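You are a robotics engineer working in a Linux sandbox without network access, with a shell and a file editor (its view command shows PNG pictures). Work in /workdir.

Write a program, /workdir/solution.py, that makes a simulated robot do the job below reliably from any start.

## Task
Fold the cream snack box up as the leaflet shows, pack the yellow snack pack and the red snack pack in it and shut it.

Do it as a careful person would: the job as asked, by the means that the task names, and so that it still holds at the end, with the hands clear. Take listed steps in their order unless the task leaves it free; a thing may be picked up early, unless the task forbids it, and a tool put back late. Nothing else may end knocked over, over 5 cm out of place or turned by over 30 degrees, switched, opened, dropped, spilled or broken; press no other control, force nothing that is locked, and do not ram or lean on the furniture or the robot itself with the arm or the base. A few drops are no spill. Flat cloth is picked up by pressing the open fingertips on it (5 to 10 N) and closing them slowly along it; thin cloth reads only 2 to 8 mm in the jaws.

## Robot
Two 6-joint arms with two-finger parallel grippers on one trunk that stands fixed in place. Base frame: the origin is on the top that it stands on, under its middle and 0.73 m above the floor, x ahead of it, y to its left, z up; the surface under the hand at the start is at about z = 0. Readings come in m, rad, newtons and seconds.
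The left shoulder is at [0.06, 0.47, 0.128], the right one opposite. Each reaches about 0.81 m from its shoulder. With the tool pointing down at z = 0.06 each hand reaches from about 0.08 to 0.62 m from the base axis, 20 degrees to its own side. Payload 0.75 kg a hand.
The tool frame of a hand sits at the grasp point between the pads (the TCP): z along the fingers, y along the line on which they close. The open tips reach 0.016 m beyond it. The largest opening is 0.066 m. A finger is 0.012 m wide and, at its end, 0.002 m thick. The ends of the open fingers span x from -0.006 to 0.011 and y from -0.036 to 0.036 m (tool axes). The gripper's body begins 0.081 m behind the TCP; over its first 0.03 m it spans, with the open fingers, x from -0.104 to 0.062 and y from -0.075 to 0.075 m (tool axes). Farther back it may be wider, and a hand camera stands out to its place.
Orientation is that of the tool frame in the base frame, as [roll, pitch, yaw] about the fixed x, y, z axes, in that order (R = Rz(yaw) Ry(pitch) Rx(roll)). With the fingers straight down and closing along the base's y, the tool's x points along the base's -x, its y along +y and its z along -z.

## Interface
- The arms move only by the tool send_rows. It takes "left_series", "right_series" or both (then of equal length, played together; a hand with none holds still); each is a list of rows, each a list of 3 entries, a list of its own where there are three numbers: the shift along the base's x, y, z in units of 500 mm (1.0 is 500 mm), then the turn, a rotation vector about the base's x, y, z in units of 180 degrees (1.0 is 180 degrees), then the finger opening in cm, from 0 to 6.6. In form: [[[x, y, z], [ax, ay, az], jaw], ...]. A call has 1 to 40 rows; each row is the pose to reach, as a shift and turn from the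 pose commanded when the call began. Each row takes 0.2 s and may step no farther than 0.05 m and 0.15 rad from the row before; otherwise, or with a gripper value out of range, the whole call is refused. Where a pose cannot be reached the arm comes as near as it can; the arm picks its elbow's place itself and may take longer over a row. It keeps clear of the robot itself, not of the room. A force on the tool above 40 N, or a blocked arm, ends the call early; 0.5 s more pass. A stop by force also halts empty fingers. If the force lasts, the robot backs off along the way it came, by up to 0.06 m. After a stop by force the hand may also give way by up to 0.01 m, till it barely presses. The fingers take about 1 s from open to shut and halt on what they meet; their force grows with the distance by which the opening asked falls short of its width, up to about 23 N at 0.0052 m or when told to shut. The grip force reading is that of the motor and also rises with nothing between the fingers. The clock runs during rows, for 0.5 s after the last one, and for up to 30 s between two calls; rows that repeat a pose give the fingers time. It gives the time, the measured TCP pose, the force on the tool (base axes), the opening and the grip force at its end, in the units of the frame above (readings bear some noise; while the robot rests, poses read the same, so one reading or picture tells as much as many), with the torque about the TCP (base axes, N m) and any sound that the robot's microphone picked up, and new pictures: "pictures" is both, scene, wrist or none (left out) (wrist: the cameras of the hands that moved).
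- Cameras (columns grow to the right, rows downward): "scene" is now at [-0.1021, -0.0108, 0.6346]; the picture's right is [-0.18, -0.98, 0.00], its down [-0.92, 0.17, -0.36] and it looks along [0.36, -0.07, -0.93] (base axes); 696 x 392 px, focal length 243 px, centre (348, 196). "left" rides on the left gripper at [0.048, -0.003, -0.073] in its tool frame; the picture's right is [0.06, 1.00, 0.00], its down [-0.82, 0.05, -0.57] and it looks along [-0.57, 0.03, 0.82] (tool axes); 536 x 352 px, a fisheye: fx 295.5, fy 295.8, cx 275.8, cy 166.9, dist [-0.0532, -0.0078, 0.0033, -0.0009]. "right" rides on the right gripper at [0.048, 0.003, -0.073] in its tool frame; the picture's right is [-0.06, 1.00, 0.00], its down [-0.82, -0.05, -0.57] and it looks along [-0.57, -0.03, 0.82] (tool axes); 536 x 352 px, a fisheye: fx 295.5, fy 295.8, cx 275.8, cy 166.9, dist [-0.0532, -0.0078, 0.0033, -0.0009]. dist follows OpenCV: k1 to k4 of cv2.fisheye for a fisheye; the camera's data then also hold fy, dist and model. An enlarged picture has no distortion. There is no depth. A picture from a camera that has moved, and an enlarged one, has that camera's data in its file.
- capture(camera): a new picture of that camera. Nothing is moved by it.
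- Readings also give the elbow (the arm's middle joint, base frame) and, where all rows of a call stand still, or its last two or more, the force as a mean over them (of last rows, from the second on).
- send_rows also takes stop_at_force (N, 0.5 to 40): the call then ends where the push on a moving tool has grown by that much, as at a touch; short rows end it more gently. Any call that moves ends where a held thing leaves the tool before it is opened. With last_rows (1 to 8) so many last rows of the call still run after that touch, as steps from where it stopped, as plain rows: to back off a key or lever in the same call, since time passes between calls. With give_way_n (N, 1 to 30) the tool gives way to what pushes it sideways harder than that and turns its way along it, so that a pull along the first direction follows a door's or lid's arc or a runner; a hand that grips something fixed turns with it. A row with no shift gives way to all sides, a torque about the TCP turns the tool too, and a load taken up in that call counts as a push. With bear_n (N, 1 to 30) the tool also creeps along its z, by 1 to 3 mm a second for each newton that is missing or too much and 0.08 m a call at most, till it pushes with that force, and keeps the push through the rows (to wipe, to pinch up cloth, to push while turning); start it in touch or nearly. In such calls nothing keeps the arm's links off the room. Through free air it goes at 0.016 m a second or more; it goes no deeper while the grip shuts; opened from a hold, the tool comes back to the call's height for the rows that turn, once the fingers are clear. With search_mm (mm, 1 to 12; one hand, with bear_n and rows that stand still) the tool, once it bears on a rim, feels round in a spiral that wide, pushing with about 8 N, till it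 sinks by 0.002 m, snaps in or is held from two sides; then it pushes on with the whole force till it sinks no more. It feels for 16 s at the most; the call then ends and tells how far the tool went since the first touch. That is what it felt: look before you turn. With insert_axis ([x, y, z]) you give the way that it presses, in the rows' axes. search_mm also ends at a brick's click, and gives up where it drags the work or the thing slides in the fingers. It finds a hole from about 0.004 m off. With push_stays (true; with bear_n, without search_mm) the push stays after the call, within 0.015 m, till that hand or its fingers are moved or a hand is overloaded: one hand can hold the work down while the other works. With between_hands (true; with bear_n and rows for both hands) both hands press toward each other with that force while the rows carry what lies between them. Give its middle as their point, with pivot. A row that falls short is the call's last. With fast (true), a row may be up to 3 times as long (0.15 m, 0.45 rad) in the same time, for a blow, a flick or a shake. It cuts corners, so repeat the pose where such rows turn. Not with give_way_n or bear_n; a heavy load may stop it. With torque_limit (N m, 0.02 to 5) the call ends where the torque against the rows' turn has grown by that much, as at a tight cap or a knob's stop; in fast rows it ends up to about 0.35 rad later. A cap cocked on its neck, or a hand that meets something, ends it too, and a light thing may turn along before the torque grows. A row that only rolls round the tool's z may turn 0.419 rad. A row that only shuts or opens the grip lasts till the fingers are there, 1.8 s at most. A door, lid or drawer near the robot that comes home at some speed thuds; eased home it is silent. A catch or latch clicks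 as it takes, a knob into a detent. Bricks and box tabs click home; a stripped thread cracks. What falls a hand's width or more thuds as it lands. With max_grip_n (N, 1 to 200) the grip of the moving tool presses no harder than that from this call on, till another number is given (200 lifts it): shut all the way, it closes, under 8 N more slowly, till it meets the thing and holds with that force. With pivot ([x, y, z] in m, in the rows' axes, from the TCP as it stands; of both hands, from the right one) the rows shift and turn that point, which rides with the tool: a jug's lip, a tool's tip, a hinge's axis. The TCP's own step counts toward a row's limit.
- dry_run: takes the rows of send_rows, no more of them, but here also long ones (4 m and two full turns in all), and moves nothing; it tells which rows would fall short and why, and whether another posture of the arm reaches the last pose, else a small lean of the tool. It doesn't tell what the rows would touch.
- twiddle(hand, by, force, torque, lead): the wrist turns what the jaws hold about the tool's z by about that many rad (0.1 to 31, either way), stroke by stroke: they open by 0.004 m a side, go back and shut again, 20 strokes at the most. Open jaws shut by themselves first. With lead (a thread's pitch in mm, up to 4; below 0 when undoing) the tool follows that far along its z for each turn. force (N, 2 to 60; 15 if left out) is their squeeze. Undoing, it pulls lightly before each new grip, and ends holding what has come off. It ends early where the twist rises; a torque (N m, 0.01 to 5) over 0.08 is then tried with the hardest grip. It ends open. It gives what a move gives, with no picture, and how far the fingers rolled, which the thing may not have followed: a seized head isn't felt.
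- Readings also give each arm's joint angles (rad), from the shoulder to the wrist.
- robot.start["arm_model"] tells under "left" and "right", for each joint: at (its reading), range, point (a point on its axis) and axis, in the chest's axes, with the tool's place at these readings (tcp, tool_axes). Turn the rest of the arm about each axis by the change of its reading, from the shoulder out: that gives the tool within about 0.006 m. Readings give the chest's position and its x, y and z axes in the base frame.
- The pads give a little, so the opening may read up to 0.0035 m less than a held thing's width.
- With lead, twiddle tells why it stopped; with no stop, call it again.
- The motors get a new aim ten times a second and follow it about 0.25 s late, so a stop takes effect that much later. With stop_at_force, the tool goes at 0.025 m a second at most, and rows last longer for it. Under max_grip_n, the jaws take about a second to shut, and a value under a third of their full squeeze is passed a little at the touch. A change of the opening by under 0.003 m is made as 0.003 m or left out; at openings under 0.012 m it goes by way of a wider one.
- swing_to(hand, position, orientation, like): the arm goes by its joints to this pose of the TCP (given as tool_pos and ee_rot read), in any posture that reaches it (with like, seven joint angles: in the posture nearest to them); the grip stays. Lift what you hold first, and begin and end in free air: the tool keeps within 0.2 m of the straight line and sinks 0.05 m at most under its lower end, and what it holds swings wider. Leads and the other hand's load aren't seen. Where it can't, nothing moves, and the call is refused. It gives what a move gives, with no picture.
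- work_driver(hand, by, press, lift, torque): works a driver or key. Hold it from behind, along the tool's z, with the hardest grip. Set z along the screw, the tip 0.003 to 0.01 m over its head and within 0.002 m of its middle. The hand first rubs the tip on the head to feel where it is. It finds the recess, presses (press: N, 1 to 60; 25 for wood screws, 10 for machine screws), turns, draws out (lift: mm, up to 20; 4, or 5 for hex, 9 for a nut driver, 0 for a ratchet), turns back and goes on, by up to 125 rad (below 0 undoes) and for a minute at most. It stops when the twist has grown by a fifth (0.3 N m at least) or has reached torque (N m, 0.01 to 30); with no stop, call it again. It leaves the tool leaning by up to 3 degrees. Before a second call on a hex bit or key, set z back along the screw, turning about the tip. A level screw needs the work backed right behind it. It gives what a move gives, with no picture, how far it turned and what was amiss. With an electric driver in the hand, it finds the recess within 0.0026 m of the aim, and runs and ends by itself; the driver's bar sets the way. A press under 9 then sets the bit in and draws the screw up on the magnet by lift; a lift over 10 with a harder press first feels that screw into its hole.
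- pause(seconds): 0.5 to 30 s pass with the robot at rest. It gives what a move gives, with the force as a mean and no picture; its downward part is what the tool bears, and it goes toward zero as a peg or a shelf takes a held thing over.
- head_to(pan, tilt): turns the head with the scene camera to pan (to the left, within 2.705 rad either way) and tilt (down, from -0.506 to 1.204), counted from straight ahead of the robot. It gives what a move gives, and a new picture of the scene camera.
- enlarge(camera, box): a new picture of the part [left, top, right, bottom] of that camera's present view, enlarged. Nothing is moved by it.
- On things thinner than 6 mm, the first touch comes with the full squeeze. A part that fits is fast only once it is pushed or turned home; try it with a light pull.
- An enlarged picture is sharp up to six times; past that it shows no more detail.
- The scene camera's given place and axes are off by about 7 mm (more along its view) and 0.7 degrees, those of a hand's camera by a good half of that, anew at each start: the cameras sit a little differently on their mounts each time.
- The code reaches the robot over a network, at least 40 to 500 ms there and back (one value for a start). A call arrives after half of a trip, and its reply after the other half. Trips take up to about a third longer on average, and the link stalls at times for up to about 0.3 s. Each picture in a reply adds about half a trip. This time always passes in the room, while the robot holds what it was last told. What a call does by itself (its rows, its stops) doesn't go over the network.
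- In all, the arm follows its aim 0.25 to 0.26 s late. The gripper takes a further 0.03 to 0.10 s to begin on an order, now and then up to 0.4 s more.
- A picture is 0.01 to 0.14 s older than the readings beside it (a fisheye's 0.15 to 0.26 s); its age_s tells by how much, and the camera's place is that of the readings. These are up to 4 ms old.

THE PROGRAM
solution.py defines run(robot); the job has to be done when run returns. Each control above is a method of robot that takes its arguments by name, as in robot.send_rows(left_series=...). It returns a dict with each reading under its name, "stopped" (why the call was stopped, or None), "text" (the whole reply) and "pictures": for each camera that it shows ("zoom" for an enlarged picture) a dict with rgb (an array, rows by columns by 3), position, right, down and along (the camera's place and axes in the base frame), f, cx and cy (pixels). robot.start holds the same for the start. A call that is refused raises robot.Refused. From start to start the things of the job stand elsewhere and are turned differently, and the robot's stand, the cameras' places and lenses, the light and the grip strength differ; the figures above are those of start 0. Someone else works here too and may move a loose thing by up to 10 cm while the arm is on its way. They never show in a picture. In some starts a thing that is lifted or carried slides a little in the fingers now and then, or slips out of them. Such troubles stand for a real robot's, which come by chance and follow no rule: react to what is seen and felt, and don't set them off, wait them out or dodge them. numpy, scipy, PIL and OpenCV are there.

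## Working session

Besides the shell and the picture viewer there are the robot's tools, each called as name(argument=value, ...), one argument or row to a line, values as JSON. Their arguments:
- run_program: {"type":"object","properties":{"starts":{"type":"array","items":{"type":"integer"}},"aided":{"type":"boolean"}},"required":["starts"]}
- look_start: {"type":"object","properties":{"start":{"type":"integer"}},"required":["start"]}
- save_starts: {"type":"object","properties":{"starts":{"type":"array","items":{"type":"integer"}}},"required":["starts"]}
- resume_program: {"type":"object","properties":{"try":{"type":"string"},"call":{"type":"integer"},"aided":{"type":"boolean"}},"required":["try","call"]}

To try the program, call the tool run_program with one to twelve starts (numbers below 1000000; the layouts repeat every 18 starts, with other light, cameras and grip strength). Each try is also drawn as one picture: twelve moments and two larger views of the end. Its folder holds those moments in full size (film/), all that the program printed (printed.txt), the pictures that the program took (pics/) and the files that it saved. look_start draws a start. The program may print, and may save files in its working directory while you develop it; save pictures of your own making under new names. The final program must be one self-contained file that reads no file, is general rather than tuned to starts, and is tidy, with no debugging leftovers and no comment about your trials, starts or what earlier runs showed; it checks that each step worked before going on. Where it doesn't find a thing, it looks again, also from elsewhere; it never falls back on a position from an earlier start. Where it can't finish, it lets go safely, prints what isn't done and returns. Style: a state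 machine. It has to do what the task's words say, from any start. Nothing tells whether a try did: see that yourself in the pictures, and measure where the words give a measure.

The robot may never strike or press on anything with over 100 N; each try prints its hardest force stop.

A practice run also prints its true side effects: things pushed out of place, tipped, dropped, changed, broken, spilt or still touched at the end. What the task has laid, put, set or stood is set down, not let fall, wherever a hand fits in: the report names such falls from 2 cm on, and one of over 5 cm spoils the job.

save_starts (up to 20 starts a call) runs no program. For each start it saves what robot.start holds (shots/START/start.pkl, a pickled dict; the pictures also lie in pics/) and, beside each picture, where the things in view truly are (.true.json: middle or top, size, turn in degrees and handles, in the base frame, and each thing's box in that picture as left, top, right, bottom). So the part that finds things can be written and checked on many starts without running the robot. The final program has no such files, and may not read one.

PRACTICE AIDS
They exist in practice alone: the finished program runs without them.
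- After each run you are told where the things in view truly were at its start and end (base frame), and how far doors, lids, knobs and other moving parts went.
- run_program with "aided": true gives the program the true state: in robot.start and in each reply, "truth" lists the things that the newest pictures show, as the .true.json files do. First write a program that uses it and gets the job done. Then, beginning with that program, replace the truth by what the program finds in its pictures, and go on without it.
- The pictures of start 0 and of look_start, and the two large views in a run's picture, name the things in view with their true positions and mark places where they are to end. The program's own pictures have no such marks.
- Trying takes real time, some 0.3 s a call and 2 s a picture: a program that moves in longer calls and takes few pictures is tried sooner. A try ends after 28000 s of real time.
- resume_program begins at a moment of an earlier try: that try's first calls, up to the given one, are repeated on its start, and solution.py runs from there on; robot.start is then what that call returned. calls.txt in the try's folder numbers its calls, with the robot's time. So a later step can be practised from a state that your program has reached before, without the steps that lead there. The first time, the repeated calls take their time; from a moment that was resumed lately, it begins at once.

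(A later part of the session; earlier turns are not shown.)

```bash
cd /workdir && ls && wc -l src/*.py dev/*.py && cat mk.sh lg.sh && cat dev/hook.py
```

```text
dev
geo.py
last.sh
lg.sh
mk.sh
old
ortho.py
pics
runs
sheet.py
shots
solution.py
src
start0
   252 src/a_geom.py
   171 src/b_rig.py
   191 src/c_plan.py
   255 src/d_see.py
   312 src/e_eyes.py
   166 src/f_hands.py
   204 src/g_fold.py
    93 src/h_lid.py
   162 src/i_shut.py
   122 src/j_shift.py
   224 src/k_job.py
    15 dev/c1.py
    17 dev/c2.py
    25 dev/e1.py
    28 dev/e10.py
    45 dev/e11.py
    15 dev/e12.py
    31 dev/e13.py
    19 dev/e14.py
     8 dev/e15.py
    29 dev/e16.py
    24 dev/e17.py
    14 dev/e18.py
    13 dev/e19.py
    20 dev/e2.py
     7 dev/e20.py
    11 dev/e21.py
     7 dev/e22.py
     4 dev/e23.py
    15 dev/e24.py
    11 dev/e25.py
    14 dev/e26.py
    19 dev/e27.py
    26 dev/e28.py
    27 dev/e29.py
    31 dev/e3.py
     8 dev/e30.py
     7 dev/e31.py
     6 dev/e32.py
     8 dev/e33.py
     4 dev/e34.py
     8 dev/e35.py
     5 dev/e36.py
    10 dev/e37.py
     5 dev/e38.py
     6 dev/e39.py
    32 dev/e4.py
    12 dev/e40.py
    22 dev/e5.py
    26 dev/e6.py
    21 dev/e7.py
    39 dev/e8.py
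    17 dev/e9.py
    13 dev/f1.py
   117 dev/hook.py
    13 dev/kin.py
    23 dev/lay.py
   106 dev/lib0.py
    57 dev/lib1.py
   132 dev/lib2.py
    21 dev/lk.py
    27 dev/maps.py
    15 dev/o1.py
     6 dev/o2.py
     6 dev/o3.py
     5 dev/off.py
    49 dev/plan.py
    15 dev/reg.py
    20 dev/t1.py
    25 dev/t2.py
    38 dev/t3.py
    13 dev/t4.py
     9 dev/t5.py
    28 dev/t6.py
    24 dev/t7.py
    26 dev/t8.py
    15 dev/t9.py
    17 dev/v1.py
    21 dev/v2.py
    18 dev/v3.py
    24 dev/v4.py
    15 dev/v5.py
    64 dev/vis0.py
    22 dev/why.py
  3847 total
#!/bin/bash
# mk.sh 'python lines' [snapshot file]
cd /workdir; cat src/[a-y]_*.py dev/hook.py > solution.py; echo "$1" >> solution.py
[ -n "$2" ] && echo "D.snap='$(base64 -w0 $2)'" >> solution.py
python -c "import ast;ast.parse(open('solution.py').read())"
#!/bin/bash
cd /workdir; R=${R:-$(ls -d runs/* | sort -V | tail -1)}; sed -E 's/ +/ /g; s/\[ /[/g; s/ \]/]/g' $R/log.txt | cut -c1-${W:-200} | tail -${N:-70}; tail -${P:-6} $R/printed.txt | cut -c1-200


# ---- dev hook: logs truth against estimates, keeps snapshots
import time as _t, pickle as _p, base64 as _b
np.set_printoptions(precision=1,suppress=True,linewidth=200)
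LOG=open('log.txt','w');T0=_t.time()
def log(*a): print(*a,file=LOG,flush=True)
SHORT={'left side':'LS','right side':'RS','left front ear':'LF','right front ear':'RF','left back ear':'LB','right back ear':'RB','front wall':'F','wall top':'T','inner wall':'I','back wall':'B','lid':'L','lid flap':'P','left lid wing':'LW','right lid wing':'RW'}
class D: n=0;time={};T={};A={};fresh={};shown={};notes=();snap=None;until=None;gauge=None;job=None;quiet=False;steps=0
def _truth(r):
    for x in r.get('truth',[]):
        D.T[x['name']]=x
        if 'now' in x: D.A[x['name'][16:]]=D.fresh[x['name'][16:]]=x['now']
_call=Rig.call
def _counted(s,name,**k):
    t=_t.time()
    try: r=_call(s,name,**k)
    except Retry: D.n+=1;raise
    D.time[name]=D.time.get(name,0)+_t.time()-t
    D.n+=1
    if name in('capture','enlarge','head_to'): _truth(r)
    if r.get('stopped'): log('!!',D.n,r['stopped'][:110])
    for l in r['text'].split('\n'):
        if 'click' in l or 'out of reach' in l or 'thud' in l: log('TEXT',D.n,l[:110])
    return r
Rig.call=_counted
def _peek(w):
    if D.T: w.rig.call('capture',camera='scene')
def _leave(s,*arms):
    for arm in arms: s.lift_off(arm)
    if arms and getattr(s,'expected',None): D.fresh={};_peek(s.world)
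    for arm in arms: s.park(arm)
Hands.leave=_leave
def _state(w):
    b=D.T.get('cream snack box');o=[]
    for k in SHORT:
        e=w.box.angles[k];t=D.fresh.get(k);v=e if t is None else t
        if abs(v-D.shown.get(k,0))>1.5 or (t is not None and abs(e-t)>3.5):
            o.append(SHORT[k]+('%.0f?'%e if t is None else '%.0f'%t+('(%.0f)'%e if abs(e-t)>2 else '')));D.shown[k]=v
    o.append('@%d,%d,%d'%(*w.box.centre[:2]*1e3,np.degrees(wrap(w.box.yaw))))
    if b: o.append('e%d,%d,%.1f'%(*((w.box.centre-b['centre'])[:2]*1e3).round(),np.degrees(wrap(w.box.yaw-np.radians(b['yaw']))))+(' tilt%d'%b['tilt'] if b['tilt']>1 else ''))
    return ' '.join(o)
_look=World.look;_fit=fit_box;FITS=[]
def fit_box(view,guess,loose):
    b=_fit(view,guess,loose);FITS.append((view,guess,loose,b));return b
def _logged(w,expected=None,wary=True):
    FITS.clear();t=_t.time();before=w.box;spots=dict(w.spots)
    try: _look(w,expected,wary)
    finally:
        t=_t.time()-t;n=D.n;v=FITS[-1][0]
        log(n,'  look',_state(w),'%.2f'%Outline(v,w.box).share(v)[0],'x%d'%len(FITS) if len(FITS)>2 else '',*['%s moved'%k for k in spots if w.spots[k] is not spots[k]])
        _p.dump(dict(pic={k:x for k,x in v.picture.items() if k!='rgb'},png=cv2.imencode('.png',v.rgb)[1],p=v.p,R=v.R,free=cv2.imencode('.png',v.free)[1],before=before.state(),expected=expected,est=w.box.state(),T=dict(D.T),fresh=dict(D.fresh),A=dict(D.A),t=t),open('look%04d.pkl'%n,'wb'));D.fresh={}
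World.look=_logged
def _note(s,tag,a):
    if tag.split()[0] in D.notes or type(s).__name__ in D.notes:
        p=a.pose()[0];R=s.box.R.T;D.fresh={};x=''
        if D.T and getattr(s,'expected',None):
            _peek(s.world);x=' '.join('%s%.0f'%(SHORT[k],D.fresh[k]) for k in s.expected if k in D.fresh)
        log(D.n,'   ',tag,a.side[0],R@(p-s.box.centre)*1e3,'e',R@(p-a.p)*1e3,'F',R@-a.felt(),'w%.0f'%(a.opening()*1e3),x)
Hands.note=_note
def _told(s,name,step,cost,parts,shift):
    nm=type(step).__name__+' '+SHORT.get(name,name)
    if shift: g=shift[0].goal;nm='%s for %s to %d,%d,%d'%(type(shift[0]).__name__,nm,*g.centre[:2]*1e3,np.degrees(wrap(g.yaw)));parts=shift[1]
    log(D.n,nm,'%.1f'%cost,*['%s%s'%(p.arm.side[0],np.round(step.box.R.T@p.R[:,2]*10).astype(int)[:2]) for p in parts or []])
Job.told=_told
def _snap(j):
    w=j.world
    return dict(n=D.n,state=j.state,shifts=j.shifts,tries={(k[0].__name__,k[1]):v for k,v in j.tries.items()},box=w.box.state(),things=w.things,spots=w.spots,edges=w.edges,mount=w.mount,A=D.A,
      arms=[{k:v for k,v in vars(a).items() if k!='rig'} for a in j.rig.arms])
_work=Job.work
def _snapped(j):
    _p.dump(_snap(j),open('snap%04d.pkl'%D.n,'wb'));D.steps+=1
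    if D.until and D.until(j): log('UNTIL');return 'done'
    return _work(j)
Job.work=_snapped
_sight=World.sight;_cal=calibrate;SI=[]
def _sighted(w,arm):
    r=_sight(w,arm);SI.append((arm.side,r));_p.dump(SI,open('sights.pkl','wb'));return r
World.sight=_sighted
MISS={}
def calibrate(arm,sights):
    m=_cal(arm,sights);MISS[arm.side]=m;return m
_calib=Job.calibrate
def _calibrated(j):
    r=_calib(j)
    if r!='calibrate':
        for a in j.rig.arms: log('  cal',a.side[0],len(j.visited[a.side]),'off',np.degrees(a.offset),'shift',a.shift*1e3,'cam',a.mount[:3]*1e3,'miss',MISS[a.side].mean().round(1),MISS[a.side].max().round(1))
    return r
Job.calibrate=_calibrated
_survey=Job.survey
def _surveyed(j):
    r=_survey(j);w=j.world;o=[]
    for k,n in(('box leaflet','leaflet'),('small board','board'),('red snack pack','red'),('yellow snack pack','yellow')):
        c=w.spots[n]*[1,1,0] if n in w.spots else w.things[n][0][0] if n in w.things else None
        o.append(n[0]+(' none' if c is None else '%d,%d'%(*c[:2]*1e3,)+('e%d'%(np.linalg.norm((c-D.T[k]['centre'])[:2])*1e3) if k in D.T else '')))
    log(D.n,'survey',_state(w),*o,'edges',[round(e[1],2) for e in w.edges[1:]]);return r
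Job.survey=_surveyed
_print=print
def print(*a,**k):
    if 'file' not in k: _print(D.n,'PRINT',*a,file=LOG,flush=True)
    _print(*a,**k)
_init=Job.__init__
def _resumed(j,world):
    _init(j,world);D.job=j;_truth(j.rig.robot.start)
    if D.snap:
        s=_p.loads(_b.b64decode(D.snap));w=world;D.n=s['n'];D.A=s['A'];j.state=s['state'];j.shifts=s['shifts'];j.tries.update({(globals()[k[0]],k[1]):v for k,v in s['tries'].items()})
        w.box=Box.of(s['box']);w.things,w.spots,w.edges,w.mount=s['things'],s['spots'],s['edges'],s['mount'];D.shown=dict(w.box.angles)
        for a,v in zip(j.rig.arms,s['arms']): vars(a).update(v)
        w.look()
Job.__init__=_resumed
_run=run
def run(robot):
    try: _run(robot)
    finally:
        if D.job and D.T and D.job.world.box:
            log('END',D.job.state,' '.join('%s%.0f'%(SHORT[k],D.A[k]) for k in SHORT if k in D.A))
        log('took %.0fs, %d calls, clock %.0f'%(_t.time()-T0,D.n,D.job.rig.reply['clock']),{k:int(v) for k,v in D.time.items()})
```

```bash
cd /workdir && cat src/a_geom.py src/b_rig.py
```

```text
"""Fold the cream snack box, pack the two snack packs in it and shut it.

One hand holds the box down while the other bends each crease past its place, so that it
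springs back to it. The head camera tells where the box is and how far each panel stands.
Lengths are in metres and angles in degrees, but for joints and poses (radians).
"""
import collections
import copy
import functools
import itertools
import re

import cv2
import numpy as np
from scipy.optimize import least_squares
from scipy.spatial.transform import Rotation

MM = 0.001
X, Y, Z = np.eye(3)


class Retry(Exception):
    """A step went otherwise than planned: let go, look again and start it anew."""


class GiveUp(Exception):
    """The job cannot be finished."""


# ---------------------------------------------------------------- geometry

def unit(v):
    v = np.asarray(v, float)
    return v / np.linalg.norm(v, axis=-1, keepdims=True)


def turn(axis, degrees):
    return Rotation.from_rotvec(unit(axis) * np.radians(degrees)).as_matrix()


def about(i, angle):
    """Rotation matrices about base axis i for an array of angles (rad)."""
    angle = np.asarray(angle, float)
    R = np.zeros(angle.shape + (3, 3))
    j, k = (i + 1) % 3, (i + 2) % 3
    R[..., i, i] = 1
    R[..., j, j] = R[..., k, k] = np.cos(angle)
    R[..., k, j] = np.sin(angle)
    R[..., j, k] = -np.sin(angle)
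    return R


def frame(z, y):
    z = unit(z)
    y = unit(y - z * (y @ z))
    return np.column_stack([np.cross(y, z), y, z])


def rotvec(R):
    return Rotation.from_matrix(R).as_rotvec()


def matrix(v):
    return Rotation.from_rotvec(v).as_matrix()


def apply(R, v):
    return np.einsum('...ij,...j->...i', R, v)


def wrap(angle):
    return (angle + np.pi) % (2 * np.pi) - np.pi


# ---------------------------------------------------------------- the box
# Card coordinates (mm) of the flat blank: x across, y towards the lid, z = 0 on the table.
# Each panel: parent, a point of its crease, its outward direction, its outline.

def half(points):
    return points + [(-x, y) for x, y in points[::-1]]


PANELS = {
    'floor': (None, (0, 0), (0, 1), half([(94, -86.6), (94, 86.6)])),
    'front wall': ('floor', (0, -86.6), (0, -1), half([(94, -86.6), (95.4, -91.6), (95.4, -137.6)])),
    'wall top': ('front wall', (0, -137.6), (0, -1), half([(91.1, -137.6), (91.1, -144.4)])),
    'inner wall': ('wall top', (0, -144.4), (0, -1), half(
        [(91.1, -144.4), (88.2, -191.8), (70.5, -191.8), (68.5, -194.8), (35.5, -194.8), (33.5, -191.8)])),
    'back wall': ('floor', (0, 86.6), (0, 1), half([(94, 86.6), (94, 137.6)])),
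    'lid': ('back wall', (0, 137.6), (0, 1), half([(89.5, 137.6), (89.5, 300.8)])),
    'lid flap': ('lid', (0, 300.8), (0, 1), half([(84.5, 300.8), (73, 343.3)])),
}
SIDES = {'left': -1, 'right': 1}
for _name, _s in SIDES.items():
    PANELS[f'{_name} side'] = ('floor', (94 * _s, 0), (_s, 0),
                               [(94 * _s, -83.3), (145 * _s, -83.3), (145 * _s, 83.3), (94 * _s, 83.3)])
    for _end, _e in (('front', -1), ('back', 1)):
        PANELS[f'{_name} {_end} ear'] = (f'{_name} side', (120 * _s, 83.3 * _e), (0, _e), [
            (x * _s, y * _e) for x, y in ((97, 83.3), (97, 141.7), (133, 141.7), (143, 122), (143, 83.3))])
    PANELS[f'{_name} lid wing'] = ('lid', (89.5 * _s, 219), (_s, 0), [(x * _s, y) for x, y in (
        (89.5, 144), (98, 145.5), (106, 150.5), (115, 159.5), (124, 173), (132.4, 191), (132.4, 278), (89.5, 294))])
SLOTS = [[(x * _s, y) for x, y in ((33.5, -81.5), (33.5, -76.8), (70.1, -76.8), (70.1, -81.5))] for _s in SIDES.values()]
CREASES = list(PANELS)[1:]
FRONT = ['front wall', 'wall top', 'inner wall']
LID = ['back wall', 'lid', 'lid flap']
CARD = 3 * MM
LATCHED = dict(zip(FRONT, (89.5, 80., 99.3))) | {f'{side} {part}': 90. for side in SIDES for part in ('side', 'front ear')}
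RIM_SPACING = 6


def family(name):
    return [name] + [n for child in PANELS if PANELS[child][0] == name for n in family(child)]


class Panel:
    """A panel in space. Its axes: along the crease, away from it, and out of its inner face."""

    def __init__(self, name, R, t):
        _, point, outward, outline = PANELS[name]
        point, outward = np.r_[point, 1.5] * MM, np.r_[outward, 0.]
        axes = np.column_stack([np.cross(outward, Z), outward, Z])
        self.origin, self.axes = R @ point + t, R @ axes
        self.along, self.out, self.inner = self.axes.T
        self.outline = (np.array(outline) * MM - point[:2]) @ axes[:2, :2]
        self.low, self.high = self.outline.min(0), self.outline.max(0)

    def at(self, along, out, inner=0.):
        return self.origin + self.axes @ [along, out, inner]


class Box:
    """The box's place on the table and the angle of each crease; arrays stand for many boxes at once."""

    def __init__(self, x, y, yaw, angles=None):
        self.centre, self.yaw, self.R = np.stack([x, y, 0 * x], -1), yaw, about(2, yaw)
        self.angles = {name: 0. for name in CREASES} | (angles or {})
        self._moves = {'floor': (self.R, self.centre)}

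    @staticmethod
    def of(state):
        return Box(*state.T[:3], dict(zip(CREASES, state.T[3:])))

    def state(self):
        return np.r_[self.centre[:2], self.yaw, [self.angles[name] for name in CREASES]]

    def bent(self, angles):
        return Box(*self.centre[:2], self.yaw, self.angles | angles)

    def placed(self, x, y, yaw):
        return Box(x, y, yaw, self.angles)

    def toward(self, goal, t):
        """The box a part of the way to the goal's place."""
        return self.placed(*(self.centre + (goal.centre - self.centre) * t)[:2], self.yaw + wrap(goal.yaw - self.yaw) * t)

    def at(self, x, y, z=0.):
        """The point with these coordinates (mm) over the floor."""
        return self.centre + self.R @ [x, y, z] * MM

    def bend(self, names):
        return sum(self.angles[name] for name in names)

    def move(self, name):
        """Rotation and shift that take the panel from the flat blank to its place."""
        if name not in self._moves:
            parent, point, outward, _ = PANELS[name]
            R, t = self.move(parent)
            point = np.r_[point, 1.5] * MM
            Q = about(0, np.radians(self.angles[name]) * outward[1]) if outward[1] \
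                else about(1, -np.radians(self.angles[name]) * outward[0])
            self._moves[name] = R @ Q, t + apply(R, point - Q @ point)
        return self._moves[name]

    def moves(self):
        rotations, shifts = zip(*map(self.move, PANELS))
        return np.stack(rotations, -3), np.stack(shifts, -2)

    def __getitem__(self, name):
        return Panel(name, *self.move(name))

    def solids(self, names=PANELS):
        panels = [self[name] for name in names]
        return [(p.at(*(p.low + p.high) / 2), p.axes, np.r_[p.high - p.low, CARD] / 2) for p in panels]

    def corners(self, names=PANELS):
        panels = [self[name] for name in names]
        return np.vstack([p.origin + p.outline @ p.axes[:, :2].T for p in panels])

    def rim(self):
        """Points along all edges of the card, the ways out of the card there, and its inner normals."""
        R, t = self.moves()
        R, t = R[..., RIM_PANEL, :, :], t[..., RIM_PANEL, :]
        return apply(R, RIM_AT) + t, apply(R, RIM_OUT), R[..., 2]


def latched(box):
    """Whether the inner wall's tabs are in their slots, which holds the front and the sides fast."""
    return box.angles['front wall'] > 82 and box.bend(FRONT) > 262


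def rim_points():
    """Rows of panel index, whether on its crease, point and outward direction, round each panel and the floor's slots."""
    for i, (name, (parent, point, outward, outline)) in enumerate(PANELS.items()):
        children = [(at, out) for above, at, out, _ in PANELS.values() if above == name]
        for corners in np.array([outline] if parent else SLOTS, float):
            sense = np.sign(cv2.contourArea(np.float32(corners), True)) * (1 if parent else -1)
            for a, b in zip(corners, np.roll(corners, -1, 0)):
                middle, out = (a + b) / 2, unit([b[1] - a[1], a[0] - b[0], 0]) * sense
                if all(abs((middle - at) @ way) > .1 for at, way in children):
                    crease = abs((middle - point) @ outward) < .1
                    n = int(np.linalg.norm(b - a) / RIM_SPACING + .3) // (1 + crease)
                    yield from ((i, crease, np.r_[a + (b - a) * (k + .5) / n, 1.5] * MM, out) for k in range(n))


RIM_PANEL, RIM_CREASE, RIM_AT, RIM_OUT = map(np.array, zip(*rim_points()))


# ---------------------------------------------------------------- arm kinematics
# The pose of a hand is that of the point between its fingertips.

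SHOULDER = {'left': np.array([.06, .47, .128]), 'right': np.array([.06, -.47, .128])}
UPPER_ARM, FOREARM, HAND, TIP = np.array([.05955, 0, .3]), .3, .216, .016


def links(side, q):
    """Elbow, wrist, fingertip point and tool axes for joint angles q (..., 6)."""
    R = about(2, q[..., 0]) @ about(1, q[..., 1])
    elbow = SHOULDER[side] + R @ UPPER_ARM
    R = R @ about(1, q[..., 2])
    wrist = elbow + R[..., 2] * FOREARM
    R = R @ about(2, q[..., 3]) @ about(1, q[..., 4]) @ about(2, q[..., 5])
    return elbow, wrist, wrist + R[..., 2] * HAND, R


def solve(side, p, R):
    """Joint angles, elbow up, for these poses; out of reach, the arm comes out straight."""
    w = p - R[..., 2] * HAND - SHOULDER[side]
    length, bend = np.linalg.norm(UPPER_ARM), np.arctan2(UPPER_ARM[0], UPPER_ARM[2])
    e = np.arccos(np.clip(((w * w).sum(-1) - length ** 2 - FOREARM ** 2) / (2 * length * FOREARM), -1, 1))
    waist = np.arctan2(w[..., 1], w[..., 0])
    shoulder = (np.arctan2(np.hypot(w[..., 0], w[..., 1]), w[..., 2]) - bend
                - np.arctan2(FOREARM * np.sin(e), length + FOREARM * np.cos(e)))
    c, s, pitch = np.cos(waist)[..., None], np.sin(waist)[..., None], (shoulder + e + bend)[..., None]
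    ahead, side = c * R[..., 0, :] + s * R[..., 1, :], c * R[..., 1, :] - s * R[..., 0, :]
    under, along = np.cos(pitch) * ahead - np.sin(pitch) * R[..., 2, :], np.sin(pitch) * ahead + np.cos(pitch) * R[..., 2, :]
    return np.stack([waist, shoulder, e + bend, np.arctan2(side[..., 2], under[..., 2]),
                     np.arccos(np.clip(along[..., 2], -1, 1)), np.arctan2(along[..., 1], -along[..., 0])], -1)


def jacobian(side, q):
    *_, p, R = links(side, q + np.vstack([np.zeros(6), np.eye(6) * 1e-5]))
    return np.vstack([(p[1:] - p[0]).T, rotvec(R[1:] @ R[0].T).T]) / 1e-5


# ---------------------------------------------------------------- moving the arms

JOINT_STIFFNESS = np.array([110, 265, 227, 75, 120, 30.])
OPEN = .066


class Way:
    """A pose of a hand, its opening, and the force that it is to push with there."""

    def __init__(self, p=None, R=None, width=None, force=None):
        self.p, self.R, self.width, self.force = p, R, width, force


class Arm:
    """One arm, driven in true coordinates: offsets, sag, friction and spring are fed forward."""

    def __init__(self, rig, side):
        self.rig, self.side = rig, side
        self.offset, self.shift, self.mount = np.zeros(6), np.zeros(3), np.zeros(6)
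        self.width = self.opening()
        self.forget()

    def reading(self):
        r = self.rig.reply
        R = Rotation.from_euler('xyz', r[self.side + '_ee_rot']).as_matrix()
        return np.array(r[self.side + '_tool_pos']), R

    def joints(self):
        p, R = self.reading()
        return solve(self.side, p + R[:, 2] * TIP, R)

    def pose_at(self, q):
        *_, p, R = links(self.side, q + self.offset)
        return p + self.shift, R

    def joints_for(self, p, R):
        return solve(self.side, p - self.shift, R) - self.offset

    def pose(self):
        return self.pose_at(self.joints())

    def opening(self):
        return self.rig.reply[self.side + '_grip_width']

    def felt(self):
        return np.array(self.rig.reply[self.side + '_ft_force'])

    def droop(self, q):
        """By how much the joints sag under the arm's weight, and by how much friction holds them back."""
        elbow, wrist, tip, _ = links(self.side, q)
        elbow, wrist, tip = (np.array([elbow, wrist, tip]) - SHOULDER[self.side]) @ [np.cos(q[0]), np.sin(q[0]), 0]
        return np.radians([[0, 2.55 * wrist, .25 + 1.15 * (tip - elbow), 0, 1.2 * (tip - wrist), 0],
                           [.2, max(.2, 1.55 * wrist - .05), .46, .19, .17, .32]])

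    def aim(self, q):
        *_, p, R = links(self.side, q)
        return p - R[:, 2] * TIP, R

    def halted(self):
        """After a stop the robot aims at the pose that it then measured; the arm has sagged since."""
        q = self.joints()
        sag, friction = self.droop(q)
        self.sent = self.aim(q - np.sign(sag) * np.maximum(np.abs(sag) - friction, 0))

    def forget(self):
        self.halted()
        self.p, self.R = self.pose()
        self.force, self.bias, self.heading = np.zeros(3), np.zeros(6), np.zeros(6)

    def command(self, q, force):
        sag, friction = self.droop(q)
        spring = jacobian(self.side, q)[:3].T @ force / JOINT_STIFFNESS
        return self.aim(q - sag + friction * self.heading + spring + self.bias)

    def rows(self, ways, step):
        rows, last = [], self.joints_for(self.p, self.R)
        for way in ways:
            p, R, width, force = (old if new is None else new for old, new in zip(
                (self.p, self.R, self.width, self.force), (way.p, way.R, way.width, way.force)))
            rotation = rotvec(R @ self.R.T)
            n = 1 if step is None else int(max(np.linalg.norm(p - self.p) / step, np.linalg.norm(rotation) / .1,
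                                               np.linalg.norm(force - self.force) / 8) - 1e-6) + 1
            for t in np.arange(1, n + 1) / n:
                q = self.joints_for(self.p + (p - self.p) * t, matrix(rotation * t) @ self.R)
                self.heading = np.clip(self.heading + (q - last) / np.radians(.15), -1, 1)
                rows.append((*self.command(q, self.force + (force - self.force) * t),
                             self.width + (width - self.width) * t if width else 0.))
                last = q
            self.p, self.R, self.width, self.force = p, R, width, force
        return rows

    def move(self, ways, **options):
        return self.rig.move({self: ways}, **options)

    def go(self, p=None, R=None, width=None, force=None, **options):
        return self.move([Way(p, R, width, force)], **options)

    def settle(self, tolerance=1.5 * MM, tries=3):
        """Take out what the joints still lack of the commanded pose."""
        for _ in range(tries):
            if np.linalg.norm(self.pose()[0] - self.p) < tolerance:
                break
            error = self.joints_for(self.p, self.R) - self.joints()
            off = np.abs(error) > np.radians(.08)
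            self.bias = np.clip(self.bias + .7 * error * off, -.05, .05)
            self.heading = np.where(off, np.sign(error), self.heading)
            self.go()


class Rig:
    """The robot: both arms and the latest readings."""

    def __init__(self, robot):
        self.robot, self.reply, self.clicks = robot, robot.start, 0
        self.left, self.right = self.arms = Arm(self, 'left'), Arm(self, 'right')

    def other(self, arm):
        return self.right if arm is self.left else self.left

    def call(self, name, **arguments):
        try:
            reply = getattr(self.robot, name)(**arguments)
        except self.robot.Refused as refusal:
            raise Retry(f'the robot refused: {refusal}') from refusal
        if 'left_tool_pos' in reply:
            self.reply = reply
        self.clicks += 'click' in reply['text']
        return reply

    def move(self, ways, step=.02, carrying=False, **options):
        """Play ways of one arm or both; with step None, row for row as they are given.

        Card that leaves the fingers stops the robot too; that counts only while `carrying`.
        """
        planned = {arm: arm.rows(path, step) for arm, path in ways.items()}
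        goals = [{arm: path[min(i, len(path) - 1)] for arm, path in planned.items()}
                 for i in range(max(map(len, planned.values())))]
        for _ in range(len(goals) + 20):
            rows = self.short_steps(goals)
            batch, goals = rows[:20], rows[20:]
            reply = self.call('send_rows', **options, **{arm.side + '_series': [
                [((p - arm.sent[0]) / .5).tolist(), (rotvec(R @ arm.sent[1].T) / np.pi).tolist(),
                 float(np.clip(width * 100, 0, 6.6))] for p, R, width in (row[arm] for row in batch)] for arm in ways})
            stop = reply['stopped'] or ('a pose was out of reach' if 'out of reach' in reply['text'] else '')
            for arm in ways:
                arm.sent = batch[-1][arm][:2]
                if stop:
                    arm.halted()
            if 'left the tool' in stop and not carrying:
                row = re.search(r'row (\d+)', stop)
                goals = batch[min(int(row[1]) if row else 0, len(batch) - 1):] + goals
            elif stop:
                break
            elif not goals:
                return reply
        for arm in ways:
            arm.forget()
        raise Retry(stop)

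    @staticmethod
    def short_steps(goals):
        rows, last = [], {arm: arm.sent for arm in goals[0]}
        for goal in goals:
            change = {arm: (p - last[arm][0], rotvec(R @ last[arm][1].T)) for arm, (p, R, _) in goal.items()}
            n = int(max(max(np.linalg.norm(s) / .048, np.linalg.norm(r) / .145) for s, r in change.values())) + 1
            rows += [{arm: (last[arm][0] + shift * t, matrix(rotation * t) @ last[arm][1], goal[arm][2])
                      for arm, (shift, rotation) in change.items()} for t in np.arange(1, n + 1) / n]
            last = goal
        return rows
```

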